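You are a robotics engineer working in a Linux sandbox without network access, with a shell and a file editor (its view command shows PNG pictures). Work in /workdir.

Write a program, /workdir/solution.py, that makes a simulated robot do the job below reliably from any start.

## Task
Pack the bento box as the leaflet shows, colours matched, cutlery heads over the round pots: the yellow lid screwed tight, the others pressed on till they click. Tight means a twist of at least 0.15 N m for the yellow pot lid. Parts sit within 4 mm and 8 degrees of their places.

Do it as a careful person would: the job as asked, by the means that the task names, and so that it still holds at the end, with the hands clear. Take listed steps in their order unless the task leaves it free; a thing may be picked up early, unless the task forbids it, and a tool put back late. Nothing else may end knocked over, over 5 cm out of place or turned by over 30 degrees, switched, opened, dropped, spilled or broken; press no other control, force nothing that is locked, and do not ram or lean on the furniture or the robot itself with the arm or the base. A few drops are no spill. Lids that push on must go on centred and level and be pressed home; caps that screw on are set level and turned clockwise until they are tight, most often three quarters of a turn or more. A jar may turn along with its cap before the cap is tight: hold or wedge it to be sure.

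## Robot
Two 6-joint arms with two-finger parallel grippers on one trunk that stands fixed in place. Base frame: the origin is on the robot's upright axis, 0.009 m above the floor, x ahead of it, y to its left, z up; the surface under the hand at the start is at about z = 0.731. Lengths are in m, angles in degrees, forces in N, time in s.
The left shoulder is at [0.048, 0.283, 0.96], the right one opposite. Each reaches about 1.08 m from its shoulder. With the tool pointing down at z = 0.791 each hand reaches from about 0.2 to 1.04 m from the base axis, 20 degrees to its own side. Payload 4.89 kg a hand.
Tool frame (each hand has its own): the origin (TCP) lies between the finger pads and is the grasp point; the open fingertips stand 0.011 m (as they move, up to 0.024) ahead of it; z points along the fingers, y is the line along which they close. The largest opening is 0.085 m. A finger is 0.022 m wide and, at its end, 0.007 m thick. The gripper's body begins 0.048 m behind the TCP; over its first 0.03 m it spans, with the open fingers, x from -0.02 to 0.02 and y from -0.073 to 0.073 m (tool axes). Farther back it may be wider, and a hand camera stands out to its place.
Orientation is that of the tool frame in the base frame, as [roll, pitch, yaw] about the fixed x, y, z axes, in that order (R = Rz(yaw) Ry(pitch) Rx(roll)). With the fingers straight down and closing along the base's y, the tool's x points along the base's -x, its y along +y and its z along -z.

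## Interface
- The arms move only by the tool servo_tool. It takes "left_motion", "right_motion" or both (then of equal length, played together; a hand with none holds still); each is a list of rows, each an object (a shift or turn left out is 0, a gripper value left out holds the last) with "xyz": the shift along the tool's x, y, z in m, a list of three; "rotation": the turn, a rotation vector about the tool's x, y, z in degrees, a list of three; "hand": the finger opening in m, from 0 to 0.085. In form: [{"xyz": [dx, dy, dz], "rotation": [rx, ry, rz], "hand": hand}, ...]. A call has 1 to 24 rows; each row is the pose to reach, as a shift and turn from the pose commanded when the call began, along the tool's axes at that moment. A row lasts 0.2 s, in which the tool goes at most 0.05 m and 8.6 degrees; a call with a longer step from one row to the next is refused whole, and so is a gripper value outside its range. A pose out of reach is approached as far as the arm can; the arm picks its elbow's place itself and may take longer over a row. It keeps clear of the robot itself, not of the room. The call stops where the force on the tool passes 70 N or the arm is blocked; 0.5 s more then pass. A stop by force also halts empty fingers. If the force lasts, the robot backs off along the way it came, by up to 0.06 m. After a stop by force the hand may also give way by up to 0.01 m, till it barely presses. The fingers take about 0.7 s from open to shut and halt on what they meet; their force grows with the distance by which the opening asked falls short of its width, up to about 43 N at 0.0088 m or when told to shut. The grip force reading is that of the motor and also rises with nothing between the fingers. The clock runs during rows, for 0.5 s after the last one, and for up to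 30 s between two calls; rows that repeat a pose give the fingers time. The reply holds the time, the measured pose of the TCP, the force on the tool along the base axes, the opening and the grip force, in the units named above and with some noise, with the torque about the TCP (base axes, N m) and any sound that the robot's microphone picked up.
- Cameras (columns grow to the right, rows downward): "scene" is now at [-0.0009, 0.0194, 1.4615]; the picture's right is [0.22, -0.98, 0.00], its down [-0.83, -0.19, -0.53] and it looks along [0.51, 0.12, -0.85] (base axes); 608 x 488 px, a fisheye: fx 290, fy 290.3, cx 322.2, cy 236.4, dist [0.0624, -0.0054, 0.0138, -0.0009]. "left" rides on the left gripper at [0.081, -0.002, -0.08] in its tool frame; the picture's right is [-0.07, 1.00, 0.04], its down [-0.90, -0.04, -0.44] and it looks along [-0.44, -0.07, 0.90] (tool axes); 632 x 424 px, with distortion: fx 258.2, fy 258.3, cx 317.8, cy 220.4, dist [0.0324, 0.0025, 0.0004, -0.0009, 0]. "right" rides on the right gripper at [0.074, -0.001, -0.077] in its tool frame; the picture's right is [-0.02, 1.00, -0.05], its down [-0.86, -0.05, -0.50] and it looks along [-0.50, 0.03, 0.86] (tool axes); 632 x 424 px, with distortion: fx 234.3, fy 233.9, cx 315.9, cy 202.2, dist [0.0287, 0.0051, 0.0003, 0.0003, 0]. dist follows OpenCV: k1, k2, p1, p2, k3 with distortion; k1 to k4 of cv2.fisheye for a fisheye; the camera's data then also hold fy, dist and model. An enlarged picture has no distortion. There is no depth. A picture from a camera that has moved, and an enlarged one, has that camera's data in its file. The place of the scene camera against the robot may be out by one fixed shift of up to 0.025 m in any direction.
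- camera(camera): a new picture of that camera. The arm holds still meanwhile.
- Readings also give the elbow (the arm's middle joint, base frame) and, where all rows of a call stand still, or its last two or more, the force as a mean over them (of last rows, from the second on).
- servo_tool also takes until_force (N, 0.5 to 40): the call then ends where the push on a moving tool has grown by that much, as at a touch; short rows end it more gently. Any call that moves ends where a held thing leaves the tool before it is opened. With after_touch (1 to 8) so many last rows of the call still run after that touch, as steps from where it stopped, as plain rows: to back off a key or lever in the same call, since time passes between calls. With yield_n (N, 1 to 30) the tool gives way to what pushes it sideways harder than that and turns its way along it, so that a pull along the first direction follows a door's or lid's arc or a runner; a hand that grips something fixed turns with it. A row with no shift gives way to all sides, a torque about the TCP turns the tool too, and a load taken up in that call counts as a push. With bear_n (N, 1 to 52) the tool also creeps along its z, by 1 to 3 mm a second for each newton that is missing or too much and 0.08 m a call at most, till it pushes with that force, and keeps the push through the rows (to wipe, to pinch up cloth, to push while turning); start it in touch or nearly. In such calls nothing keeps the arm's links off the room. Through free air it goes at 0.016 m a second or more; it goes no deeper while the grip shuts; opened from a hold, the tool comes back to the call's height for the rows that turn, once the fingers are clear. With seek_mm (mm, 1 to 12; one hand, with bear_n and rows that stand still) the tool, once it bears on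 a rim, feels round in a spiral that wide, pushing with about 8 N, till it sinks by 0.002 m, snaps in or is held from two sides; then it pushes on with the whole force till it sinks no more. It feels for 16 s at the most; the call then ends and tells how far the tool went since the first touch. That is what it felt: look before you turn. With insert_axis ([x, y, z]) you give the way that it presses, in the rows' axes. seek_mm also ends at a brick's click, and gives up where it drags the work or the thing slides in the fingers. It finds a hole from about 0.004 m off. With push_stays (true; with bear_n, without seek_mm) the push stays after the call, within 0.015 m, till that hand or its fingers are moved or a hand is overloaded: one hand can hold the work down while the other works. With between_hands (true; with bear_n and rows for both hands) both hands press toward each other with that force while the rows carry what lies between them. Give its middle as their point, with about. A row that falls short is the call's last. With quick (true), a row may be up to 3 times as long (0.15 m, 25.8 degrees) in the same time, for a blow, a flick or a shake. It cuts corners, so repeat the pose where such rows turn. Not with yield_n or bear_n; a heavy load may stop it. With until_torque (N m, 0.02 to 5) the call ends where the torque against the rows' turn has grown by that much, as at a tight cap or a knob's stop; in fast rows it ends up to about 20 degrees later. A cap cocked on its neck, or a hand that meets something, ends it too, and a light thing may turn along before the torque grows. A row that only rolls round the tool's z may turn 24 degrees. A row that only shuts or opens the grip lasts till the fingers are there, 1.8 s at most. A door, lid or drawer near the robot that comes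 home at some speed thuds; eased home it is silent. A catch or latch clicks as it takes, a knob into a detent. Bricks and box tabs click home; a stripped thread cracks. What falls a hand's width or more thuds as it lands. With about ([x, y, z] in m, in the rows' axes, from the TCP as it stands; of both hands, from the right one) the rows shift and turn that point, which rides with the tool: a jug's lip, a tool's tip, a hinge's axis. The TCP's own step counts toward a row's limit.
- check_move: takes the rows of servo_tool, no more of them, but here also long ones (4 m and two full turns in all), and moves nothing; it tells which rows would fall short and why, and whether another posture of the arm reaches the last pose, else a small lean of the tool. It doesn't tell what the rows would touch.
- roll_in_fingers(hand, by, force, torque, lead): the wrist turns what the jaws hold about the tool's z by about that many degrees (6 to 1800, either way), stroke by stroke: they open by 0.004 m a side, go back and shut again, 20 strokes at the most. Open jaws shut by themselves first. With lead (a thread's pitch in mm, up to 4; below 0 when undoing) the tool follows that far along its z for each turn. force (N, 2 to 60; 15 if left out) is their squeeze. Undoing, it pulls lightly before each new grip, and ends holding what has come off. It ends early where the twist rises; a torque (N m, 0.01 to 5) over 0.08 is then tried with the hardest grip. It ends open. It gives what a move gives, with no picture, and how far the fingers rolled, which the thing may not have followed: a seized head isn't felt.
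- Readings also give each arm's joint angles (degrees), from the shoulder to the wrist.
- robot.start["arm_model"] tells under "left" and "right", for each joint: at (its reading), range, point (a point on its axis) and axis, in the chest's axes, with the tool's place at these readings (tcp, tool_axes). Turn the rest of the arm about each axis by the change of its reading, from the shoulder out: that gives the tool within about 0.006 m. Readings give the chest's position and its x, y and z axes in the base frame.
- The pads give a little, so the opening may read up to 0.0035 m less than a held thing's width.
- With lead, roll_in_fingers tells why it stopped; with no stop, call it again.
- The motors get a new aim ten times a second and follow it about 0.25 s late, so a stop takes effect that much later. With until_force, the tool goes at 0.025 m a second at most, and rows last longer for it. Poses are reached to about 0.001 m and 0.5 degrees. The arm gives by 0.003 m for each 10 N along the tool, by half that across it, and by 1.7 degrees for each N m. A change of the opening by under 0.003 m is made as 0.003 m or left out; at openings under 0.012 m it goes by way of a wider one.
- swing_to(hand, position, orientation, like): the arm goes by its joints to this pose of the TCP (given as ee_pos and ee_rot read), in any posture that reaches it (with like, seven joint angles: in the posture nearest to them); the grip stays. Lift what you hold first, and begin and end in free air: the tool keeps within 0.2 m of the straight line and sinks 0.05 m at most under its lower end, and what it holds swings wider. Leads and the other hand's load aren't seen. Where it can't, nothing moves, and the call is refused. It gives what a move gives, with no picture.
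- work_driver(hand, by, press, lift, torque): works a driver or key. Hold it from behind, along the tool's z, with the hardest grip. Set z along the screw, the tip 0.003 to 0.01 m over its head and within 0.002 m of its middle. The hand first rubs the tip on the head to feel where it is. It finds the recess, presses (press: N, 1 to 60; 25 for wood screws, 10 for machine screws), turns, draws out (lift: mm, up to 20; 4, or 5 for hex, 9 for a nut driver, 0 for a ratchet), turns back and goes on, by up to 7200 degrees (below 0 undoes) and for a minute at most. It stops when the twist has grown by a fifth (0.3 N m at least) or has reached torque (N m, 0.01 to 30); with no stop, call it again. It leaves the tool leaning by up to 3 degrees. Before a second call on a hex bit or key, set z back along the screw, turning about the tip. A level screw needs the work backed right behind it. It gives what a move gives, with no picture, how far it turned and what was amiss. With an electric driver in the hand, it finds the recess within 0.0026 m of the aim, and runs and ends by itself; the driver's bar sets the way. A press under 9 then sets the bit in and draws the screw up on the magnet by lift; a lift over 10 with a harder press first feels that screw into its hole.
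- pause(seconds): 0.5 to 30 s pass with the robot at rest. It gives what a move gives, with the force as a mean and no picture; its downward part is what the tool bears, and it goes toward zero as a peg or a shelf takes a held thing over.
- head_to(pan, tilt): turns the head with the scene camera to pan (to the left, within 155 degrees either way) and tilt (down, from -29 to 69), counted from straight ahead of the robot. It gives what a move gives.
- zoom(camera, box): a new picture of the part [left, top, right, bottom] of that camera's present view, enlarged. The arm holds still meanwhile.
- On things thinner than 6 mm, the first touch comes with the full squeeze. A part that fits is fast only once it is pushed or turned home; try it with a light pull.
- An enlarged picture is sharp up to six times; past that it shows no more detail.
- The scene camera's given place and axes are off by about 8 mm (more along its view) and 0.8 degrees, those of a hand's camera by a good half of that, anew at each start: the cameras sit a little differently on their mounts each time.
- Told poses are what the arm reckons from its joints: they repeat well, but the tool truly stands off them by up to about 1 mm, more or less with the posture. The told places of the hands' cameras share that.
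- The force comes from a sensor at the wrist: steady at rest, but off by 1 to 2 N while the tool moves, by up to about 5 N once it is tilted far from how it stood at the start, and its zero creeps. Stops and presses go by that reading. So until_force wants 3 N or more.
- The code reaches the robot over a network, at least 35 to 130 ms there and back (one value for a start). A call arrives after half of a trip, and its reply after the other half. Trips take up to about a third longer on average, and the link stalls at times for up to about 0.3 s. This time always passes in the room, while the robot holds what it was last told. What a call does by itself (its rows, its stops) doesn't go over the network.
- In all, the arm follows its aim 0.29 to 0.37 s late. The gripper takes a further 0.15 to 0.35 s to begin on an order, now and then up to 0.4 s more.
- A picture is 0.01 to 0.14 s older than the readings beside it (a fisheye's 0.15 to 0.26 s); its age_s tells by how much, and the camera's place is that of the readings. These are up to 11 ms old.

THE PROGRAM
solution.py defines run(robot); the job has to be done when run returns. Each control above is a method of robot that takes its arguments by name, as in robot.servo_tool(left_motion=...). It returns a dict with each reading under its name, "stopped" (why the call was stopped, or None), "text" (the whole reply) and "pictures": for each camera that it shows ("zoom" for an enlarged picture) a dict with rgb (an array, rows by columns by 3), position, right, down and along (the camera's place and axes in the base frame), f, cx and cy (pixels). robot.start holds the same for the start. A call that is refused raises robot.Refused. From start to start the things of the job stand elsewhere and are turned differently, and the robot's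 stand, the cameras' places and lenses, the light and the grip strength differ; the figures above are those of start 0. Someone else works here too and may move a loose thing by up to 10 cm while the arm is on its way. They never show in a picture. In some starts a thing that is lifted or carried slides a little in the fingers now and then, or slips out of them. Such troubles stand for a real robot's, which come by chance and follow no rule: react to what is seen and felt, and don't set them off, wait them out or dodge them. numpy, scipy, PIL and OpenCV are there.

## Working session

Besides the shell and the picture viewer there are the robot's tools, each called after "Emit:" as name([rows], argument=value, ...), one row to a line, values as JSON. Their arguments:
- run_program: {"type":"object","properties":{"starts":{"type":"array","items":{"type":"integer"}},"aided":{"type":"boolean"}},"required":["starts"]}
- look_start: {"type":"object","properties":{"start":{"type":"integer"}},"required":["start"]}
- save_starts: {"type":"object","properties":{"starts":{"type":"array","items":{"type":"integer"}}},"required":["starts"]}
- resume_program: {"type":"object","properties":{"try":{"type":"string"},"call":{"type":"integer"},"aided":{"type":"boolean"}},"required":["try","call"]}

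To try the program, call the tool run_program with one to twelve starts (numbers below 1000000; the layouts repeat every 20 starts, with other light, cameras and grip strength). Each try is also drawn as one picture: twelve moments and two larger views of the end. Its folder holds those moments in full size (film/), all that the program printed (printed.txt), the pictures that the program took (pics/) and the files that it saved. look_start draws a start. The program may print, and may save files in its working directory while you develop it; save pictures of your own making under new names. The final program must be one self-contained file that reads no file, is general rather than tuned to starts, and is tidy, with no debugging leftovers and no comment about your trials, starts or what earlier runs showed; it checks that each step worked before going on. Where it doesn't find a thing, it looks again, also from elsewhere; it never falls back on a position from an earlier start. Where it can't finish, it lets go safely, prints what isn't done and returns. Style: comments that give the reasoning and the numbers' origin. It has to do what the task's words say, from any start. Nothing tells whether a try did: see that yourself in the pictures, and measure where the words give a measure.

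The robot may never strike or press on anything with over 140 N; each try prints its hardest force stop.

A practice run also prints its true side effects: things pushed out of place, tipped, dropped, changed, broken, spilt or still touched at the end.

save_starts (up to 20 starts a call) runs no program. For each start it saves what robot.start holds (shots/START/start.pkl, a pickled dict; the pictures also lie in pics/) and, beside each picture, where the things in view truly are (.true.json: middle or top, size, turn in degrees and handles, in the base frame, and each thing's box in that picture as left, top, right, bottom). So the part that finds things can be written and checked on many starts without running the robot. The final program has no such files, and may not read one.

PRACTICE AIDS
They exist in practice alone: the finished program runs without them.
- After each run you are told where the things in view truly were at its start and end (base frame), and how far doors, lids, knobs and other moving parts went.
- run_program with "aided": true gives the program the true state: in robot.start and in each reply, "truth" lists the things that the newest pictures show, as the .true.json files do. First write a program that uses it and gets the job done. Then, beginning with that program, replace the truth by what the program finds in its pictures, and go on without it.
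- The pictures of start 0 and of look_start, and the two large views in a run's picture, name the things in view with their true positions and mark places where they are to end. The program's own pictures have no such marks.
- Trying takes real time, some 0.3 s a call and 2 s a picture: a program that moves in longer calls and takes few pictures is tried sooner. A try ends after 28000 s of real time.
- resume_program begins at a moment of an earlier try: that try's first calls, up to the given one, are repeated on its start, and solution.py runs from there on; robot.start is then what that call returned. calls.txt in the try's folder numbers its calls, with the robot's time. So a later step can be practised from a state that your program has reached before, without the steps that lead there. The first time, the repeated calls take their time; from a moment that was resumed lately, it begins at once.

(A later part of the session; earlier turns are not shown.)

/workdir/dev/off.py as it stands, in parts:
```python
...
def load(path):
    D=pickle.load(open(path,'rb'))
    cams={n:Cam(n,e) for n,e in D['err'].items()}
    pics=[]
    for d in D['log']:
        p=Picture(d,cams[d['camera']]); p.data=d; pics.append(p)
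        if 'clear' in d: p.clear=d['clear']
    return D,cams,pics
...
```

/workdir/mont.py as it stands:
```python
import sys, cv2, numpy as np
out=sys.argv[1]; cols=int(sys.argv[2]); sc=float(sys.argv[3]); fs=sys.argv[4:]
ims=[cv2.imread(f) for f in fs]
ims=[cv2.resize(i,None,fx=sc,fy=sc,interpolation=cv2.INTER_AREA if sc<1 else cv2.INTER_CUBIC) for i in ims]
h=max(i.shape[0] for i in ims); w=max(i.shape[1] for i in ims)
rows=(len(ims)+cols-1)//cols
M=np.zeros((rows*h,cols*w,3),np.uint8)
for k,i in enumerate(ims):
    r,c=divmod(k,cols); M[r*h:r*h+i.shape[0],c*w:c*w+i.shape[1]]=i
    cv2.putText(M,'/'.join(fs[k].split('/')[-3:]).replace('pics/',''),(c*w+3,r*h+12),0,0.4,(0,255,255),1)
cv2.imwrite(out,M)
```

```bash
cd /workdir; cat dev/tail.py dev/build.sh dev/v.sh dev/ed.py dev/off.py dev/dims.py; cat dev/cfg.json; ls runs
```

```text
# ------------------------------------------------------------------ development wrapper
import pickle, time, os, traceback, json
CFG=json.load(open('/workdir/dev/cfg.json'))
DET=open('detail.txt','w')
def det(*a): print(*a,file=DET,flush=True)
def f1(v,n=1): return '['+' '.join('%.*f'%(n,x) for x in np.ravel(v))+']'
class Spy:
    def __init__(s,robot): s.r=robot; s.n=0; s.start=robot.start; s.Refused=robot.Refused; s.truth=None
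    def __getattr__(s,name):
        if name.startswith('__'): raise AttributeError(name)
        def call(**kw):
            rep=getattr(s.r,name)(**kw); s.n+=1
            if rep.get('truth'): s.truth=rep['truth']
            if name=='servo_tool':
                side='left' if 'left_motion' in kw else 'right'; rows=kw[side+'_motion']
                import inspect as I
                who='<'.join(f.function for f in I.stack(0)[2:7] if f.function not in ('follow','pack_one','pack','run','w'))
                extra=[l for l in rep['text'].split('\n') if not l.startswith(('clock','left_','right_','chest','head pan','left joints','right joints'))]
                det(s.n,side[0],who,len(rows),{k:v for k,v in kw.items() if 'motion' not in k} or '','p',f1(np.array(rep[side+'_ee_pos'])*1000),f1(rep[side+'_ee_rot']),'F',f1(rep[side+'_wrist_force']),'T',f1(rep[side+'_wrist_torque'],2),'w %.1f/%.0f'%(rep[side+'_gripper_width']*1000,rep[side+'_finger_force']),' | '.join(l[:18] if 'as much as was asked' in l else l[:CFG.get('txt',200)] for l in extra))
            return rep
        return call
SPY=None; PICS=[]
_pi=Picture.__init__
def pi(self,data,camera):
    _pi(self,data,camera); self.n=SPY.n; self.data=data; self.fits=[]; self.truth=SPY.truth; PICS.append(self)
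    flush(6)
Picture.__init__=pi
def flush(keep):
    os.makedirs('dbg',exist_ok=True)
    while len(PICS)>keep:
        p=PICS.pop(0)
        im=p.data['rgb'].copy(); im[p.clear==0]=im[p.clear==0]*0.7+30
        best={}
        for name,shape,scale,pose,sup in p.fits:
            if sup>=best.get(name,(0,0,0,0.3))[3]: best[name]=(shape,scale,pose,sup)
        for k,(name,(shape,scale,pose,sup)) in enumerate(best.items()):
            T=inverse(p.pose)@sized(pose,scale); pts,ac,c=shape.outline(inverse(T)[:3,3])
            for u,v in p.pixels(apply(T,pts[c])):
                if abs(u)<5000 and abs(v)<5000: cv2.circle(im,(int(u*16),int(v*16)),18,(255,0,255),-1,cv2.LINE_AA,4)
            cv2.putText(im,'%s %.2f'%(name,sup),(3,30+14*k),0,0.45,(255,255,0),1)
        cv2.imwrite('dbg/%03d.jpg'%p.n,im[...,::-1])
        pickle.dump(dict(data=p.data,clear=np.packbits(p.clear),camera=p.camera.name,err=p.camera.error,truth=p.truth,fits=[(n,sc,po,su) for n,sh,sc,po,su in p.fits]),open('dbg/%03d.pkl'%p.n,'wb'))
_fp=fit_pose
def fit_pose(shape,scale,pictures,pose,shift,turn,*a,**k):
    r=_fp(shape,scale,pictures,pose,shift,turn,*a,**k)
    name=next((n for n,s in list(SHAPES.items())+[('box',BOX)] if s.patches is shape.patches),getattr(shape,'name','other'))
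    for p in pictures: p.fits.append((name,shape,scale,r[0],r[1]))
    import sys
    f=sys._getframe(1); who=f.f_code.co_name
    if who=='fit_standing': who=f.f_back.f_code.co_name
    if who=='<genexpr>': who='held'
    if who!='search':
        d=inverse(pose)@r[0]
        det('   ',pictures[0].n,'fit',who,name,'%.2f'%r[1],'d',f1(d[:3,3]*1000),f1(turn_between(pose,r[0])),'at',f1(r[0][:3,3]*1000),'%.1f'%yaw_of(r[0]))
    return r
_se=search
def search(shape,scale,picture,*a,**k):
    r=_se(shape,scale,picture,*a,**k)
    if picture.camera.name!='scene' and shape is not DOTS and r and r[0][0]>0.3:
        det('   ',picture.n,'search',next((n for n,s in SHAPES.items() if s is shape),'other'),f1([q for q,_ in r],2),f1(r[0][1][:3,3]*1000),'%.1f'%yaw_of(r[0][1]))
    return r
def wrapm(cls,name,fn):
    o=getattr(cls,name)
    def w(self,*a,**k):
        r=o(self,*a,**k); fn(self,r,*a); return r
    setattr(cls,name,w)
def state(w):
    os.makedirs('state',exist_ok=True)
    d={k:v for k,v in w.__dict__.items() if k not in('robot','hands','head')}
    pickle.dump(dict(d=d,start=SPY.start,err=[c.error for c in (w.head,w.hands[0].camera,w.hands[1].camera)]),open('state/%d.pkl'%SPY.n,'wb'))
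wrapm(Packer,'approach',lambda w,r:det('== approach',r[0],f1(r[1][:3,3]*1000),'%.1f'%yaw_of(r[1]),'merit %.1f'%(r[2][0]*1000),'room %.1f'%(1000*w.room(r[2][2],r[2][3],r[1]))))
wrapm(Packer,'set_in',lambda w,r,hand,name,held:det('== set_in',name,'short %.1f'%(1000*(hand.position[2]-r[1][2,3]))))
def done(w,r): state(w); det('==== state',SPY.n,'left',w.to_do[:1],'cpu %.0f'%time.process_time())
wrapm(Packer,'pack_one',done); wrapm(Packer,'set_up',done)
def run(robot):
    global SPY
    SPY=Spy(robot)
    resumed=robot.start.get('clock',1)>0
    if resumed:
        S=pickle.load(open(CFG['state'],'rb')); SPY.start=S['start']; n0=int(os.path.basename(CFG['state'])[:-4])
    w=Packer(SPY)
    try:
        if resumed:
            w.__dict__.update(S['d'])
            for c,e in zip((w.head,w.hands[0].camera,w.hands[1].camera),S['err']): c.error=e
            SPY.n=n0; rep=SPY.pause(seconds=0.5)
            for h in w.hands: h.read(rep)
        else:
            w.set_up()
            det('scale %.4f table %.4f'%(w.scale,w.table),'; '.join('%s %s %d'%(n,f1(p[:2,3]*1000,0),yaw_of(p)) for n,p in w.loose))
        if CFG.get('exec'): exec(open(CFG['exec']).read(),dict(globals(),w=w))
        else: w.pack()
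        for h in w.hands: w.park(h)
    except Exception:
        print(traceback.format_exc()[-700:])
    finally:
        flush(0); print('left:',w.to_do,'calls',SPY.n,'cpu %.0f'%time.process_time())
cd /workdir && cat src/[a-e]_*.py dev/tail.py > solution.py && python3 -m py_compile solution.py
# compact view of a run's detail: v.sh RUN FROM TO
awk -v a=${2:-0} -v b=${3:-9999} '{ if ($1 ~ /^[0-9]+$/) n=$1; if (n>=a && n<=b) print }' /workdir/runs/$1*/detail.txt | grep -v "travel<\|<take .*/0 $\|rise<take" | sed "s/{'until_force': 4.0}//; s/  */ /g" | cut -c1-${W:-260}
A,B,C,D,J=['/workdir/src/'+n+'.py' for n in ('a_shapes','b_vision','c_hands','d_scene','e_job')]
T='/workdir/dev/tail.py'
def sub(p,a,b):
    s=open(p).read(); assert a in s,(p,a); open(p,'w').write(s.replace(a,b))
def cut(p,a,b,new):
    s=open(p).read(); i=s.index(a); j=s.index(b,i+1) if b else len(s); open(p,'w').write(s[:i]+new+s[j:])
import pickle,sys,time,glob,numpy as np,cv2
src=''.join(open(f).read() for f in sorted(glob.glob('/workdir/src/[a-z]_*.py')))
exec(src,globals())
sys.path.insert(0,'/workdir/dev')
from show import montage,save
class Cam:
    def __init__(s,name,err): s.name=name; s.error=err
def load(path):
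    D=pickle.load(open(path,'rb'))
    cams={n:Cam(n,e) for n,e in D['err'].items()}
    pics=[]
    for d in D['log']:
        p=Picture(d,cams[d['camera']]); p.data=d; pics.append(p)
        if 'clear' in d: p.clear=d['clear']
    return D,cams,pics
def draw(p,items,scale,im=None):
    if im is None:
        im=(p.rgb*255).astype(np.uint8).copy()
        im[p.clear==0]=im[p.clear==0]*0.6+40
    for shape,pose in items:
        T=inverse(p.pose)@sized(pose,scale)
        pts,ac,c=shape.outline(inverse(T)[:3,3])
        for u,v in p.pixels(apply(T,pts[c])):
            if abs(u)<5000 and abs(v)<5000: cv2.circle(im,(int(u*16),int(v*16)),14,(255,0,255),-1,cv2.LINE_AA,4)
    return im
def loadp(path):
    D=pickle.load(open(path,'rb')); p=Picture(D['data'],Cam(D['camera'],D['err']))
    p.clear=np.unpackbits(D['clear'])[:p.clear.size].reshape(p.clear.shape); p.D=D
    return p
def f1(v,n=1): return '['+' '.join('%.*f'%(n,x) for x in np.ravel(v))+']'
exec(open('/workdir/dev/off.py').read())
def gather(runs,name,zoff=0,minsup=0.45):
    out=[]
    for r,scale,table in runs:
        for f in sorted(glob.glob(f'runs/{r}/dbg/*.pkl')):
            D=pickle.load(open(f,'rb'))
            if D['camera']=='scene' or D['data']['f']<260: continue
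            fits=[x for x in D['fits'] if x[0]==name and x[3]>minsup and abs(x[2][2,3]-table-zoff*scale*MM)<0.002]
            if fits and max(x[3] for x in fits)>=max(x[3] for x in D['fits'])-0.01:
                q=max(fits,key=lambda x:x[3])[2]; out.append((loadp(f),scale,pose_of((*q[:2,3],table+zoff*scale*MM),yaw_of(q)),f))
    return out
def fitdims(build,p0,sig,obs):
    p0=np.array(p0,float); p=p0.copy(); sig=np.array(sig,float); poses=[o[2] for o in obs]
    # pictures of one standing part share the pose
    grp=[next(j for j in range(len(obs)) if apart(obs[j][2],o[2])<0.005 and obs[j][1]==o[1]) for o in obs]; G=sorted(set(grp))
    X=np.zeros((len(G),3)); Y=np.zeros((len(obs),2))
    for reach in (3,2,1.2,1,1):
        sh=build(*p)
        def T(k,X,Y): g=G.index(grp[k]); return inverse(obs[k][0].pose)@sized(poses[grp[k]]@pose_of((*((X[g,:2]+Y[k])*MM),0),X[g,2] if sh.symmetry else 0),obs[k][1])
        M=[Matches(sh,o[0],T(k,X,Y),reach) for k,o in enumerate(obs)]
        eyes=[inverse(T(k,X,Y))[:3,3] for k in range(len(obs))]
        base=[m.points.copy() for m in M]
        dP=[[ (build(*(p+1e-3*e)).outline(eye)[0][m.index]-b)/1e-3 for e in np.eye(len(p))] for m,eye,b in zip(M,eyes,base)]
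        def res(v):
            q=v[:len(p)]; X=v[len(p):len(p)+3*len(G)].reshape(-1,3); Y=v[len(p)+3*len(G):].reshape(-1,2); r=[]
            for k,m in enumerate(M):
                m.points=base[k]+np.tensordot(q-p,dP[k],1); r.append(m.misses(T(k,X,Y)))
            return np.r_[np.concatenate(r),0.15*(q-p0)/sig,0.001*X.ravel(),np.repeat(0.3*Y.ravel(),4)]
        s=least_squares(res,np.r_[p,X.ravel(),Y.ravel()],loss='cauchy',f_scale=0.3*reach); v=s.x
        X=v[len(p):len(p)+3*len(G)].reshape(-1,3); Y=v[len(p)+3*len(G):].reshape(-1,2); p=v[:len(p)]
    sh=build(*p)
    sup=[fit_standing(sh,o[1],[o[0]],o[2]) for o in obs]
    print(len(obs),'pics',f1(p0,2),'->',f1(p,2),'sup',f1([s for _,s in sup],2))
    return sh,sup
{"state":"/workdir/runs/012_start0/state/223.pkl"}
001_start0
003_start0
004_start0
005_start0
006_start0
007_start0
007_start9
008_start0
009_start0
010_start0
011_start0
012_start0
013_start0
```

```bash
cd /workdir; sh dev/v.sh 013 258 475 | head -250; ls runs/013_start0
```

```text
 258 fit inspect red lid 1.00 d [0.4 0.4 0.5] [0.3 0.1 -0.0] at [549.7 -41.2 766.8] -0.7
 258 fit inspect red lid 1.00 d [0.5 0.4 0.0] [0.0 0.0 -0.0] at [549.8 -41.3 766.3] -0.7
==== state 258 left [['green lid', 'brown lid', 'yellow lid']] cpu 1
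 260 search yellow lid [1.00] [539.9 -462.3 731.1] -0.0
 262 search yellow lid [1.00] [539.6 -462.4 731.1] -0.0
== approach yellow lid [539.6 -462.4 731.1] -0.0 merit 8.6 room 118.8
 265 fit take yellow lid 1.00 d [0.0 0.2 -0.1] [0.0 0.0 0.0] at [539.6 -462.2 730.9] -0.0
267 r fingers<take 2 p [539.2 -462.1 756.6] [180.0 0.0 -179.9] F [-0.1 -0.3 0.9] T [0.06 -0.01 0.03] w 46.8/42 
 271 fit find_box box 0.84 d [-0.1 0.3 0.3] [0.0 0.0 0.0] at [504.8 20.4 731.4] -90.7
272 r move<sight<set_in 3 p [504.2 -41.0 842.6] [179.9 -0.1 179.0] F [-0.3 0.0 0.1] T [-0.01 -0.02 0.01] w 46.8/43 
 273 fit sight dressing pot 1.00 d [-0.0 0.1 -0.0] [0.0 0.0 0.0] at [459.7 -40.8 735.2] -0.7
 274 fit held yellow lid 1.00 d [-0.0 0.0 -0.1] [-0.0 0.1 0.0] at [504.5 -40.9 817.0] -1.0
 274 fit held yellow lid 0.97 d [0.1 0.0 -0.3] [-0.0 2.0 0.0] at [504.7 -40.9 816.8] -1.0
275 r move<set_in 24 p [467.1 -40.9 842.5] [179.9 0.0 -13.7] F [-0.1 0.0 -0.8] T [0.00 -0.01 0.02] w 46.8/43 
276 r move<set_in 5 p [460.3 -40.5 842.7] [179.9 -0.1 14.3] F [-0.2 -0.2 -0.7] T [0.03 -0.01 0.01] w 46.8/42 
277 r feel<set_in 10 p [460.5 -40.6 804.7] [179.9 0.0 14.3] F [-0.2 0.2 -0.1] T [-0.03 0.00 0.01] w 46.8/43 
278 r feel<set_in 11 p [460.4 -40.5 796.8] [179.9 -0.1 14.3] F [-0.5 -0.1 0.3] T [0.01 -0.06 0.02] w 46.8/43 stopped in row 8 (
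== set_in yellow lid short 4.6
279 r bear<screw_on 8 {'bear_n': 10} p [460.5 -40.5 796.7] [179.9 -0.1 14.3] F [-1.7 -1.5 8.4] T [0.05 0.04 0.03] w 46.8/43 
280 r screw_on 6 {'bear_n': 25, 'until_torque': 0.25} p [461.0 -40.3 796.1] [-179.9 -0.2 -15.2] F [-2.6 -3.9 22.8] T [0.00 0.13 0.05] w 46.8/42 
281 r screw_on 6 {'bear_n': 25, 'until_torque': 0.25} p [460.7 -40.3 795.2] [179.9 0.0 -45.3] F [-2.4 -4.1 22.9] T [0.06 0.11 0.06] w 46.8/42 
282 r screw_on 6 {'bear_n': 25, 'until_torque': 0.25} p [460.8 -40.3 793.8] [179.9 0.0 -75.3] F [-5.1 -4.6 22.8] T [-0.02 0.11 0.07] w 46.8/43 
283 r screw_on 6 {'bear_n': 25, 'until_torque': 0.25} p [460.6 -40.0 792.0] [179.8 0.3 -105.1] F [-4.8 -3.3 20.4] T [-0.02 0.07 0.05] w 46.5/42 
284 r screw_on 6 {'bear_n': 25, 'until_torque': 0.25} p [460.4 -39.7 791.2] [179.7 0.2 -135.4] F [-4.6 -0.4 24.7] T [-0.09 -0.09 0.06] w 46.5/42 
285 r screw_on 6 {'bear_n': 25, 'until_torque': 0.25} p [460.6 -39.6 790.6] [179.7 0.1 -165.5] F [-4.0 -1.3 24.9] T [0.00 -0.08 0.04] w 46.5/43 
286 r screw_on 6 {'bear_n': 25, 'until_torque': 0.25} p [460.7 -39.6 790.1] [179.7 -0.1 164.6] F [-3.5 -0.1 20.8] T [-0.13 -0.07 0.06] w 46.5/42 
287 r screw_on 6 {'bear_n': 25, 'until_torque': 0.25} p [460.7 -39.4 789.7] [179.8 -0.2 134.9] F [-2.9 -0.8 23.1] T [-0.04 -0.01 0.06] w 46.5/43 
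288 r screw_on 6 {'bear_n': 25, 'until_torque': 0.25} p [460.7 -39.4 789.3] [179.9 -0.3 104.6] F [-2.6 0.0 21.3] T [-0.08 0.06 0.05] w 46.5/42 
289 r screw_on 6 {'bear_n': 25, 'until_torque': 0.25} p [461.2 -39.4 789.1] [-179.9 -0.3 74.9] F [-4.4 -1.8 27.1] T [0.04 -0.02 0.04] w 46.5/43 
290 r screw_on 6 {'bear_n': 25, 'until_torque': 0.25} p [461.3 -39.4 788.7] [-179.9 -0.3 44.7] F [-2.7 -1.2 23.7] T [0.04 0.13 0.07] w 46.5/43 
291 r relax<let_go 3 p [460.6 -40.0 788.8] [-179.9 -0.3 44.5] F [2.1 0.5 6.6] T [0.13 0.03 0.02] w 46.5/42 
292 r fingers<let_go 2 p [460.4 -40.1 788.8] [-179.9 -0.2 44.5] F [0.4 -0.5 -0.2] T [0.09 0.06 0.03] w 50.1/0 
293 r move<rise<let_go 5 p [459.7 -40.9 800.6] [-179.9 -0.2 44.5] F [-0.6 -0.7 -0.2] T [0.10 -0.08 -0.01] w 50.4/0 
294 r move<rise<let_go 5 p [459.8 -40.9 850.5] [-179.9 -0.2 44.5] F [-1.0 -0.4 -0.2] T [0.04 -0.12 0.00] w 50.4/0 
295 r move<inspect 21 p [460.2 -40.8 880.3] [-179.7 -0.1 179.0] F [-0.7 0.1 -0.5] T [-0.02 -0.09 0.00] w 85.1/0 
 297 fit find_box box 0.86 d [-0.8 1.2 0.4] [0.0 0.0 -0.1] at [506.0 21.2 731.5] -90.8
298 r move<inspect 3 p [516.5 -40.5 880.2] [-180.0 -0.3 179.5] F [-0.7 0.4 0.2] T [-0.08 -0.08 0.01] w 85.1/0 
 299 fit inspect yellow lid 1.00 d [-0.7 0.1 1.6] [-0.0 0.0 0.0] at [460.2 -39.8 768.2] -0.8
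 299 fit inspect yellow lid 1.00 d [-0.5 0.1 0.0] [0.0 0.0 -0.0] at [460.3 -39.8 766.6] -0.8
==== state 299 left [['green lid', 'brown lid']] cpu 2
 301 search brown lid [1.00 0.32 0.28 0.28] [717.1 -442.7 731.0] -0.8
 303 search brown lid [0.96 0.94 0.30 0.27] [716.8 -442.7 731.1] -0.8
== approach brown lid [716.8 -442.7 731.1] -0.8 merit 8.6 room 130.6
 306 fit take brown lid 0.99 d [0.1 -0.2 -0.1] [0.0 0.0 -0.1] at [716.8 -442.9 730.9] -0.9
308 r fingers<take 2 p [716.6 -442.6 756.3] [179.9 0.1 179.4] F [-0.1 0.4 1.2] T [-0.02 -0.09 0.03] w 57.7/42 
 312 fit find_box box 1.00 d [0.2 -0.1 0.3] [0.0 0.0 0.0] at [505.9 21.0 731.4] -90.8
313 r move<sight<set_in 6 p [462.2 127.9 840.7] [-179.9 -0.1 -90.6] F [-0.3 -0.7 -0.4] T [0.11 -0.04 0.01] w 57.7/43 
 314 fit sight mince tub 1.00 d [0.6 -0.1 -0.2] [0.0 0.0 -0.2] at [461.8 82.6 735.1] -90.8
 315 fit held brown lid 0.86 d [-0.1 0.1 -0.1] [-0.0 0.1 -0.1] at [462.1 127.9 815.3] 89.3
 315 fit held brown lid 0.86 d [-0.1 0.1 -0.1] [-0.0 0.3 -0.1] at [462.2 127.9 815.4] 89.3
316 r move<set_in 4 p [462.6 82.7 843.0] [-179.9 -0.1 -90.6] F [-1.0 -0.1 0.2] T [0.02 -0.12 0.00] w 57.7/43 
317 r feel<set_in 10 p [462.2 83.1 804.7] [-179.9 -0.1 -90.6] F [0.0 -0.4 0.3] T [0.06 0.01 0.01] w 57.7/43 
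318 r feel<set_in 11 p [462.4 83.0 793.3] [179.9 0.0 -90.6] F [-0.6 -0.4 1.2] T [0.13 -0.05 0.03] w 57.7/43 stopped in row 11 
== set_in brown lid short 1.5
319 r fingers<let_go 2 p [462.2 82.1 793.8] [180.0 0.0 -90.5] F [-2.8 0.3 1.0] T [0.01 -0.09 0.04] w 60.8/0 
320 r move<rise<let_go 5 p [462.4 82.0 808.4] [179.9 0.0 -90.6] F [-0.4 -0.3 -0.9] T [0.04 -0.04 0.00] w 60.8/0 
321 r move<rise<let_go 4 p [462.2 81.9 849.7] [180.0 0.0 -90.6] F [-0.4 -0.3 -0.8] T [0.04 -0.03 -0.02] w 60.8/0 
322 r move<press_home 2 p [462.2 82.8 849.7] [179.9 -0.1 -90.6] F [-0.4 -0.1 -1.1] T [0.01 -0.04 -0.01] w 14.0/0 
323 r fingers<press_home 2 p [462.2 82.8 849.7] [179.9 -0.1 -90.6] F [-0.2 -0.1 -1.2] T [0.02 -0.02 0.00] w 14.0/0 
324 r feel<press_home 8 p [462.3 82.9 814.9] [179.9 -0.1 -90.6] F [-0.7 -0.1 0.2] T [0.01 -0.10 0.02] w 14.0/0 
325 r feel<press_home 11 p [462.1 83.1 804.1] [180.0 0.0 -90.6] F [-0.5 -0.2 0.9] T [0.01 -0.08 0.03] w 14.0/0 stopped in row 10 
326 r bear<press_home 8 {'bear_n': 15} p [462.5 83.0 802.3] [180.0 0.0 -90.6] F [-2.8 -3.2 15.4] T [-0.01 0.03 0.04] w 14.0/1 heard: snap
327 r move<rise<press_home 5 p [461.6 82.7 843.1] [179.9 -0.1 -90.6] F [-0.9 -0.3 -0.6] T [0.03 -0.11 -0.01] w 14.0/0 
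328 r move<inspect 3 p [461.8 82.4 880.3] [-180.0 0.0 -90.9] F [-0.7 -1.3 -0.7] T [0.19 -0.09 0.00] w 85.1/0 
 330 fit find_box box 0.71 d [0.5 -1.8 0.1] [0.0 0.0 0.1] at [504.1 20.5 731.2] -90.7
331 r move<inspect 6 p [460.0 118.0 879.1] [-180.0 0.0 -90.9] F [-0.1 -0.3 -0.2] T [0.05 -0.02 0.01] w 85.1/0 
 332 fit inspect brown lid 0.97 d [-0.4 0.1 -1.2] [-1.6 1.1 -0.4] at [460.1 82.5 765.3] -91.1
 332 fit inspect brown lid 1.00 d [-0.2 0.3 0.0] [0.0 0.0 -0.4] at [460.2 82.2 766.5] -91.1
==== state 332 left [['green lid']] cpu 2
 334 search green lid [1.00 0.25 0.25 0.04] [473.7 -159.5 730.8] 71.6
 336 search green lid [1.00 1.00 0.25 0.25] [473.5 -159.8 730.8] 71.4
== approach green lid [473.5 -159.8 730.8] 71.4 merit 8.3 room 9.9
 339 fit take green lid 1.00 d [0.2 -0.1 -0.1] [0.0 0.0 0.1] at [473.6 -159.7 730.7] 71.5
341 r fingers<take 2 p [473.6 -159.5 756.1] [-179.9 0.0 -108.5] F [-0.5 0.2 0.8] T [0.05 -0.13 0.00] w 57.7/43 
 345 fit find_box box 1.00 d [-0.1 0.1 0.3] [0.0 0.0 -0.0] at [504.2 20.6 731.4] -90.7
346 r move<sight<set_in 6 p [549.7 126.9 842.1] [179.9 0.0 -90.8] F [-0.3 -1.0 -0.5] T [0.14 -0.05 0.02] w 57.7/42 
 347 fit sight lettuce tub 1.00 d [0.6 -0.2 -0.1] [0.0 0.0 -0.0] at [549.2 81.0 735.1] -90.7
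 348 fit held green lid 0.88 d [-0.1 0.1 -0.1] [-0.0 0.0 -0.1] at [549.5 126.4 816.7] 89.1
 348 fit held green lid 0.88 d [-0.3 0.1 0.2] [-0.0 0.2 -0.1] at [549.5 126.2 817.0] 89.1
349 r move<set_in 4 p [549.8 80.8 842.7] [179.9 0.0 -90.8] F [-0.7 0.2 -0.5] T [-0.03 -0.07 0.00] w 57.7/43 
350 r feel<set_in 10 p [549.9 81.2 804.8] [179.9 0.0 -90.8] F [-0.4 -0.2 -0.4] T [0.03 -0.04 0.02] w 57.7/43 
351 r feel<set_in 11 p [549.3 81.5 793.0] [-180.0 0.0 -90.8] F [-0.7 0.6 0.1] T [-0.01 -0.12 0.00] w 57.7/42 stopped in row 11 
== set_in green lid short 1.1
352 r fingers<let_go 2 p [549.3 81.4 793.0] [-180.0 0.0 -90.8] F [-0.2 -0.1 -0.9] T [-0.04 -0.05 -0.01] w 60.5/0 
353 r move<rise<let_go 5 p [549.6 81.5 808.1] [-180.0 0.0 -90.8] F [-0.6 -0.1 -0.4] T [0.03 -0.05 0.01] w 60.8/0 
354 r move<rise<let_go 4 p [549.1 81.3 849.9] [-180.0 0.0 -90.8] F [-0.8 0.0 -0.6] T [0.00 -0.09 -0.01] w 60.8/0 
355 r move<press_home 2 p [549.3 80.4 849.9] [-180.0 0.0 -90.8] F [-0.5 0.5 -0.6] T [-0.07 -0.05 0.00] w 14.3/0 
356 r fingers<press_home 2 p [549.4 80.4 849.9] [-180.0 0.0 -90.8] F [-0.5 0.7 -0.6] T [-0.08 -0.04 -0.01] w 14.3/0 
357 r feel<press_home 8 p [549.2 81.0 814.2] [-180.0 0.0 -90.8] F [-0.3 -0.1 0.2] T [0.01 -0.04 0.04] w 14.3/0 
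358 r feel<press_home 11 p [549.5 81.2 803.9] [-180.0 0.0 -90.8] F [-0.6 -0.3 1.0] T [0.06 -0.10 0.01] w 14.3/0 stopped in row 11 
359 r bear<press_home 8 {'bear_n': 15} p [550.0 81.5 803.2] [-179.8 0.1 -90.8] F [-1.0 -1.5 14.7] T [0.08 -0.03 0.01] w 14.3/0 
360 r bear<press_home 8 {'bear_n': 30} p [550.2 81.2 802.1] [-179.8 0.1 -90.8] F [-3.6 -4.3 29.9] T [-0.15 0.13 0.03] w 14.8/2 heard: snap
361 r move<rise<press_home 5 p [548.9 81.0 836.1] [-180.0 0.0 -90.8] F [-0.5 -0.2 -0.3] T [0.03 -0.05 0.00] w 14.3/0 
362 r move<inspect 3 p [549.0 81.0 880.1] [-179.9 0.1 -90.5] F [-0.6 0.3 -0.4] T [-0.03 -0.06 0.00] w 85.1/0 
 364 fit find_box box 0.72 d [-0.6 1.8 0.2] [0.0 0.0 -0.4] at [506.0 21.2 731.3] -91.1
365 r move<inspect 6 p [551.2 117.6 879.7] [-180.0 0.0 -90.5] F [-0.5 -0.5 -0.2] T [0.08 -0.07 0.01] w 85.1/0 
 366 fit inspect green lid 1.00 d [-0.8 0.3 -0.4] [-0.4 -1.4 0.9] at [551.7 82.0 766.1] -90.1
 366 fit inspect green lid 1.00 d [-0.7 0.3 0.0] [0.0 0.0 1.0] at [551.7 82.0 766.5] -90.1
==== state 366 left [['cutlery rest']] cpu 3
 369 search cutlery rest [0.95 0.95 0.55 0.07] [557.5 433.8 730.8] -11.1
 371 search cutlery rest [1.00 1.00 0.56 0.25] [557.4 434.2 730.6] -11.1
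== approach cutlery rest [557.4 434.2 730.6] -11.1 merit 8.6 room 16.2
 374 fit take cutlery rest 1.00 d [0.3 -0.0 -0.4] [0.0 0.0 0.0] at [557.7 434.1 730.3] -11.1
376 l fingers<take 2 p [556.9 434.1 752.7] [179.9 -0.3 168.9] F [0.2 -0.3 -0.1] T [0.06 0.00 0.01] w 56.3/42 
 380 fit find_box box 1.00 d [-0.1 0.0 -0.3] [0.0 0.0 0.0] at [506.0 21.3 730.8] -91.0
 381 fit held cutlery rest 0.98 d [0.1 0.3 -0.1] [-0.0 -0.1 0.1] at [506.8 55.2 817.4] -91.0
 381 fit held cutlery rest 0.99 d [0.4 0.3 -0.4] [-0.0 -0.4 0.1] at [506.8 55.0 817.2] -91.0
382 l move<set_in 3 p [505.7 22.2 840.4] [179.8 0.0 89.0] F [-0.1 0.0 -1.2] T [0.00 -0.01 0.01] w 56.3/42 
383 l feel<set_in 3 p [505.7 22.3 831.0] [179.9 0.0 89.0] F [0.2 0.1 -0.8] T [-0.02 0.00 -0.01] w 56.3/42 
384 l feel<set_in 21 p [505.7 21.6 802.6] [179.8 -0.2 89.0] F [0.4 -0.3 0.6] T [0.14 0.03 0.01] w 56.3/43 stopped in row 21 
== set_in cutlery rest short -0.9
385 l fingers<let_go 2 p [505.7 21.6 802.7] [179.8 -0.2 89.0] F [0.6 -0.3 -0.1] T [0.04 0.05 0.01] w 59.6/0 
386 l move<rise<let_go 5 p [505.4 22.1 817.9] [179.8 -0.2 89.0] F [0.5 -0.3 -0.9] T [0.04 0.04 0.00] w 59.6/0 
387 l move<rise<let_go 4 p [505.4 22.3 849.5] [179.8 -0.2 89.0] F [0.2 -0.3 -0.7] T [0.03 0.01 -0.01] w 59.6/0 
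388 l move<inspect 24 p [505.3 22.1 877.7] [-179.9 -0.1 -105.1] F [0.4 -0.5 -0.8] T [0.08 0.04 0.00] w 85.1/0 
389 l move<inspect 3 p [505.4 22.2 879.4] [-179.9 -0.1 -91.1] F [0.5 -0.2 -1.2] T [0.02 0.05 0.00] w 85.1/0 
 391 fit find_box box 0.78 d [0.6 -0.5 -0.3] [0.0 0.0 0.0] at [505.4 20.7 730.8] -91.0
392 l move<inspect 2 p [504.8 -8.4 879.4] [-179.9 -0.1 -91.2] F [0.3 -0.5 -0.5] T [0.07 0.03 0.01] w 85.1/0 
 393 fit inspect cutlery rest 0.98 d [-1.2 -0.2 -1.4] [-0.2 0.2 0.0] at [505.3 21.9 780.0] -91.0
 393 fit inspect cutlery rest 0.93 d [-0.2 -0.1 0.0] [0.0 0.0 0.0] at [505.3 20.9 781.3] -91.0
==== state 393 left [['spoon', 'fork']] cpu 3
 396 search fork [0.49 0.48 0.18 0.16] [428.6 260.3 731.1] -76.4
 396 search spoon [0.95 0.77 0.20 0.17] [428.0 262.5 730.8] -76.6
 398 search fork [0.53 0.52 0.16 0.15] [428.6 259.8 731.2] -76.6
 398 search spoon [0.94 0.72 0.18 0.15] [427.9 262.6 730.7] -76.6
== approach spoon [427.9 262.6 730.7] -76.6 merit 8.2 room 26.5
 401 fit take spoon 0.92 d [-1.1 -0.1 -0.4] [0.0 0.0 0.0] at [427.5 263.7 730.4] -76.6
403 l fingers<take 2 p [425.1 272.4 758.0] [-179.8 -0.4 103.3] F [0.4 -0.1 -0.3] T [0.03 0.04 0.01] w 12.3/43 
 407 fit find_box box 1.00 d [-0.7 0.3 -0.3] [0.0 0.0 -0.0] at [505.8 21.4 730.8] -91.0
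408 l move<sight<set_in 2 p [492.4 67.3 844.3] [-179.9 0.2 89.0] F [0.8 -0.4 -0.4] T [0.06 0.09 0.01] w 12.3/42 
 409 fit sight cutlery rest 0.97 d [0.0 -0.2 -0.1] [0.0 0.0 0.0] at [505.4 21.5 781.2] -91.0
 410 fit held spoon 0.80 d [-0.2 -0.1 -0.2] [0.0 0.1 -0.0] at [492.1 57.3 816.9] -91.0
 410 fit held spoon 0.93 d [-2.9 -0.2 2.9] [0.0 1.1 0.0] at [492.0 60.0 819.9] -91.0
411 l move<set_in 3 p [491.3 29.3 841.4] [179.8 1.2 88.9] F [0.2 0.0 -0.7] T [-0.01 0.03 0.00] w 12.3/43 
412 l feel<set_in 5 p [491.2 29.5 824.4] [179.8 1.2 88.9] F [0.2 -0.1 0.0] T [0.00 -0.01 0.03] w 12.3/43 
413 l feel<set_in 9 p [491.3 29.2 817.3] [179.8 0.7 89.0] F [0.3 -0.7 0.7] T [0.12 -0.01 -0.01] w 12.3/43 stopped in row 8 (
414 l bear<set_in 8 {'bear_n': 8, 'seek_mm': 2.5} p [490.8 32.0 816.0] [179.8 1.0 90.1] F [-0.7 -1.7 6.2] T [0.10 0.07 0.04] w 12.3/43 the left tool went since the first touch: [-0.0006, 0.0027, -0.0013]
415 l move<set_in 5 p [490.2 30.9 837.8] [-179.9 1.0 88.9] F [0.4 -0.1 -0.6] T [0.02 0.04 0.00] w 12.3/43 
 417 fit find_box box 1.00 d [2.8 0.1 -0.3] [0.0 0.0 0.6] at [505.8 18.6 730.8] -90.4
418 l move<sight<set_in 2 p [491.5 61.4 840.4] [180.0 1.0 89.4] F [0.7 -0.1 -0.7] T [0.02 0.06 0.00] w 12.3/43 
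 419 fit sight cutlery rest 1.00 d [-0.0 -0.2 -0.2] [0.0 0.0 -0.2] at [505.3 18.7 781.0] -90.6
 420 fit held spoon 0.53 d [-0.3 0.5 -0.4] [0.0 0.2 -0.1] at [491.7 54.0 815.7] -90.6
 420 fit held spoon 0.72 d [-2.6 0.4 1.0] [0.0 -1.5 -0.1] at [491.7 56.3 817.1] -90.7
421 l move<set_in 3 p [490.7 22.6 840.4] [179.8 -0.1 89.4] F [0.5 0.1 -0.4] T [-0.01 0.04 0.02] w 12.3/42 
422 l feel<set_in 5 p [491.0 23.7 823.1] [179.8 -0.1 89.4] F [0.6 -0.4 0.1] T [0.06 0.06 0.01] w 12.3/43 
423 l feel<set_in 9 p [490.8 23.6 820.9] [179.9 -0.1 89.4] F [0.3 0.4 0.8] T [-0.06 0.01 0.03] w 12.3/43 stopped in row 5 (
424 l bear<set_in 8 {'bear_n': 8, 'seek_mm': 2.5} p [493.3 21.7 815.6] [179.9 0.4 90.1] F [0.4 3.3 6.6] T [0.06 0.00 0.14] w 12.3/43 the left tool went since the first touch: [0.0021, -0.0018, -0.0038]
425 l move<set_in 5 p [489.6 22.5 837.2] [-179.9 0.0 89.2] F [0.5 0.1 -1.0] T [-0.02 0.06 -0.01] w 12.3/43 
 427 fit find_box box 1.00 d [4.6 0.5 -0.2] [0.0 0.0 0.1] at [506.3 14.0 730.9] -90.4
428 l move<sight<set_in 2 p [491.3 54.3 840.8] [-179.9 0.0 89.2] F [0.6 -0.2 -0.9] T [0.03 0.06 0.01] w 12.3/43 
 429 fit sight cutlery rest 0.97 d [-0.0 0.9 -0.2] [0.0 0.0 0.3] at [506.6 14.1 780.8] -90.2
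 430 fit held spoon 0.67 d [0.3 -0.3 -0.1] [-0.0 0.0 0.1] at [491.2 49.3 817.4] -90.8
 430 fit held spoon 0.86 d [0.8 -0.2 -2.3] [0.0 0.5 0.1] at [491.3 48.8 815.1] -90.8
431 l move<set_in 3 p [491.7 19.7 842.2] [-180.0 0.4 89.7] F [0.1 0.4 -0.6] T [-0.06 0.01 0.00] w 12.3/42 
432 l feel<set_in 5 p [491.7 19.7 825.1] [-180.0 0.4 89.7] F [0.2 -0.4 -0.1] T [0.05 0.01 0.02] w 12.3/43 
433 l feel<set_in 9 p [491.7 20.2 817.1] [-180.0 0.5 89.6] F [0.2 0.9 0.8] T [-0.06 -0.03 0.02] w 12.3/43 stopped in row 9 (
434 l bear<set_in 8 {'bear_n': 8, 'seek_mm': 2.5} p [494.2 20.9 815.5] [-179.9 0.4 90.3] F [-3.8 2.3 7.5] T [0.02 -0.02 -0.13] w 12.3/43 the left tool went since the first touch: [0.0018, 0.0012, -0.0008]
== set_in spoon short 0.7
435 l relax<let_go 3 p [494.2 20.0 815.7] [-179.9 0.4 89.4] F [0.0 -0.2 2.5] T [0.04 0.02 0.06] w 12.3/42 
436 l fingers<let_go 2 p [494.2 20.0 814.8] [-179.9 0.2 89.4] F [0.1 0.0 -0.4] T [0.00 0.00 0.01] w 15.1/0 
437 l move<rise<let_go 5 p [494.4 20.0 829.7] [-179.9 0.2 89.4] F [0.0 0.0 -0.9] T [0.02 -0.02 -0.01] w 15.1/0 
438 l move<rise<let_go 3 p [494.5 20.0 849.5] [-179.9 0.2 89.4] F [0.2 0.1 -0.8] T [0.00 0.01 -0.01] w 15.1/0 
439 l move<inspect 24 p [494.4 19.9 877.5] [-179.9 0.3 -104.1] F [0.2 0.1 -1.0] T [0.00 0.01 0.01] w 85.1/0 
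440 l move<inspect 3 p [494.4 20.0 880.4] [-179.8 -0.2 -90.2] F [0.2 0.0 -0.9] T [0.02 0.00 -0.01] w 85.1/0 
 442 fit find_box box 0.76 d [5.0 0.7 -0.2] [0.0 0.0 0.1] at [506.9 9.0 730.9] -90.3
443 l move<inspect 3 p [493.0 14.8 879.9] [-179.9 0.0 -90.2] F [0.4 -0.3 -0.3] T [0.06 0.02 0.01] w 85.1/0 
 444 fit inspect spoon 0.96 d [1.7 1.1 -1.3] [0.0 1.9 -0.3] at [493.8 7.5 787.9] -90.4
 444 fit inspect spoon 0.82 d [1.8 1.1 0.0] [0.0 0.0 -0.3] at [493.8 7.4 789.2] -90.4
==== state 444 left [['fork']] cpu 4
 447 search fork [0.96 0.95] [345.0 496.9 731.0] -89.4
 449 search fork [0.98 0.04] [344.8 496.8 730.9] -89.4
== approach fork [344.8 496.8 730.9] -89.4 merit 8.1 room 129.7
 452 fit take fork 1.00 d [0.7 0.1 -0.3] [0.0 0.0 0.0] at [344.9 496.0 730.6] -89.4
454 l fingers<take 2 p [344.4 507.5 758.0] [180.0 0.1 90.7] F [0.2 -0.1 -0.3] T [0.00 0.02 0.00] w 12.3/42 
 458 fit find_box box 1.00 d [-0.4 0.6 -0.3] [0.0 0.0 -0.0] at [507.5 9.4 730.8] -90.3
459 l move<sight<set_in 2 p [523.0 55.9 843.5] [-179.8 0.0 89.7] F [-0.3 0.0 -0.7] T [0.01 -0.08 0.01] w 12.3/43 
 460 fit sight cutlery rest 0.69 d [0.0 0.6 -0.1] [0.0 0.0 -0.4] at [508.5 9.5 780.8] -90.5
 461 fit held fork 0.94 d [-0.2 0.2 -0.1] [0.0 0.0 0.0] at [523.0 45.4 816.3] -90.3
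 461 fit held fork 0.93 d [-0.5 0.2 -1.3] [0.0 -0.7 0.0] at [523.1 45.6 815.1] -90.3
462 l move<set_in 3 p [523.6 20.0 843.9] [-179.8 0.0 89.2] F [0.3 0.5 -0.8] T [-0.07 0.03 0.01] w 12.3/43 
463 l feel<set_in 5 p [523.8 20.4 826.4] [-179.8 0.0 89.2] F [0.4 0.1 0.0] T [0.00 0.03 0.02] w 12.3/42 
464 l feel<set_in 9 p [523.8 20.0 822.0] [180.0 -0.6 89.2] F [-0.4 -0.3 1.0] T [0.06 -0.02 0.01] w 12.3/42 stopped in row 7 (
465 l bear<set_in 8 {'bear_n': 8, 'seek_mm': 2.5} p [523.0 22.4 816.2] [-179.3 0.9 88.9] F [-2.2 1.8 7.5] T [0.04 -0.02 0.23] w 12.3/43 the left tool went since the first touch: [-0.0005, 0.0023, -0.005]
== set_in fork short -0.2
466 l relax<let_go 3 p [523.0 22.4 816.3] [-179.4 0.9 88.9] F [0.3 0.2 2.6] T [0.00 -0.06 0.05] w 12.3/43 
467 l fingers<let_go 2 p [523.5 22.8 814.9] [-179.4 0.9 88.9] F [0.3 -0.1 -0.4] T [0.02 0.02 0.00] w 15.1/0 
468 l move<rise<let_go 5 p [523.6 22.7 830.0] [-179.4 0.9 88.9] F [0.3 0.0 -1.0] T [-0.01 0.02 0.01] w 15.1/0 
469 l move<rise<let_go 3 p [523.7 22.4 850.2] [-179.4 0.9 88.9] F [-0.1 -0.1 -0.8] T [0.01 -0.03 -0.02] w 15.1/0 
470 l move<inspect 24 p [524.2 22.6 877.9] [179.9 -0.1 -104.1] F [0.1 -0.3 -0.9] T [0.05 0.00 -0.01] w 85.1/0 
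471 l move<inspect 3 p [524.0 22.4 879.6] [179.9 -0.1 -90.3] F [0.1 0.0 -1.0] T [0.00 0.00 -0.01] w 85.1/0 
 473 fit find_box box 0.78 d [0.2 -1.5 -0.3] [0.0 0.0 -0.5] at [506.0 9.2 730.8] -90.8
474 l move<inspect 3 p [521.8 14.8 879.8] [179.9 -0.1 -90.3] F [0.4 -0.4 -0.3] T [0.07 0.02 0.01] w 85.1/0 
 475 fit inspect fork 0.93 d [-2.8 0.5 -1.8] [-0.1 0.9 0.0] at [522.2 11.8 787.4] -91.0
 475 fit inspect fork 0.95 d [-2.0 0.6 0.0] [0.0 0.0 0.1] at [522.3 11.1 789.1] -91.0
==== state 475 left [['box lid']] cpu 4
calls.txt
dbg
detail.txt
film
film.png
pics
printed.txt
solution.py
state
```

```bash
cd /workdir; python3 - <<'E'
import json,glob
f=sorted(glob.glob('shots/0/pics/*scene*.true.json'))[0]
d=json.load(open(f))
for t in (d if isinstance(d,list) else d.get('things',d)): print(json.dumps(t)[:300])
E
```

```text
{"name": "bento box", "centre": [0.504, 0.025, 0.769], "size": [0.237, 0.181, 0.075], "yaw": -91.0, "tilt": 0, "foot_top_z": [0.731, 0.807], "box": [312, 174, 403, 249]}
{"name": "ice pack", "centre": [0.371, -0.044, 0.754], "size": [0.025, 0.172, 0.046], "yaw": 178.0, "tilt": 0, "foot_top_z": [0.731, 0.777], "box": [344, 244, 408, 269]}
{"name": "divider", "centre": [0.541, -0.193, 0.76], "size": [0.106, 0.004, 0.046], "yaw": 81.0, "tilt": 0, "foot_top_z": [0.737, 0.783], "box": [413, 205, 449, 225]}
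{"name": "divider", "centre": [0.578, -0.199, 0.76], "size": [0.106, 0.004, 0.046], "yaw": 81.0, "tilt": 0, "foot_top_z": [0.737, 0.783], "box": [415, 196, 451, 214]}
{"name": "lettuce tub", "centre": [0.671, -0.272, 0.751], "size": [0.079, 0.05, 0.04], "yaw": 143.0, "tilt": 0, "foot_top_z": [0.731, 0.771], "box": [440, 178, 466, 203]}
{"name": "mince tub", "centre": [0.34, -0.192, 0.751], "size": [0.079, 0.05, 0.04], "yaw": -157.0, "tilt": 0, "foot_top_z": [0.731, 0.771], "box": [413, 260, 442, 294]}
{"name": "salsa pot", "centre": [0.396, -0.312, 0.751], "size": [0.048, 0.048, 0.04], "yaw": -88.0, "tilt": 0, "foot_top_z": [0.731, 0.771], "box": [458, 255, 478, 276]}
{"name": "dressing pot", "centre": [0.668, -0.004, 0.751], "size": [0.039, 0.039, 0.04], "yaw": 33.0, "tilt": 0, "foot_top_z": [0.731, 0.771], "box": [368, 168, 381, 182]}
{"name": "travel fork", "centre": [0.345, 0.497, 0.736], "size": [0.157, 0.023, 0.009], "yaw": -89.0, "tilt": 0, "foot_top_z": [0.731, 0.741], "box": [174, 225, 220, 240]}
{"name": "travel spoon", "centre": [0.428, 0.261, 0.736], "size": [0.157, 0.026, 0.009], "yaw": -77.0, "tilt": 0, "foot_top_z": [0.731, 0.741], "box": [250, 218, 302, 226]}
{"name": "cutlery rest", "centre": [0.558, 0.434, 0.739], "size": [0.226, 0.056, 0.015], "yaw": -11.0, "tilt": 0, "foot_top_z": [0.731, 0.746], "box": [213, 158, 263, 212]}
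{"name": "green tub lid", "centre": [0.474, -0.16, 0.737], "size": [0.087, 0.058, 0.012], "yaw": -109.0, "tilt": 0, "foot_top_z": [0.731, 0.743], "box": [402, 224, 433, 249]}
{"name": "brown tub lid", "centre": [0.717, -0.443, 0.737], "size": [0.087, 0.058, 0.012], "yaw": 179.0, "tilt": 0, "foot_top_z": [0.731, 0.743], "box": [485, 182, 503, 204]}
{"name": "red pot lid", "centre": [0.502, -0.358, 0.737], "size": [0.056, 0.056, 0.012], "yaw": -173.0, "tilt": 0, "foot_top_z": [0.731, 0.743], "box": [469, 232, 486, 248]}
{"name": "yellow pot lid", "centre": [0.54, -0.463, 0.737], "size": [0.047, 0.047, 0.012], "yaw": -97.0, "tilt": 0, "foot_top_z": [0.731, 0.743], "box": [499, 228, 513, 243]}
{"name": "bento lid", "centre": [0.598, 0.269, 0.75], "size": [0.246, 0.189, 0.038], "yaw": 3.0, "tilt": 0, "foot_top_z": [0.731, 0.769], "box": [251, 152, 322, 215]}
```

```bash
cd /workdir; python3 mont.py /tmp/m.png 3 0.8 runs/013_start0/dbg/{374,393,401,409,410,444,452,461,475}.jpg; python3 -c "
import cv2;print(cv2.imread('/tmp/m.png').shape)"
```

```text
(1011, 1518, 3)
```

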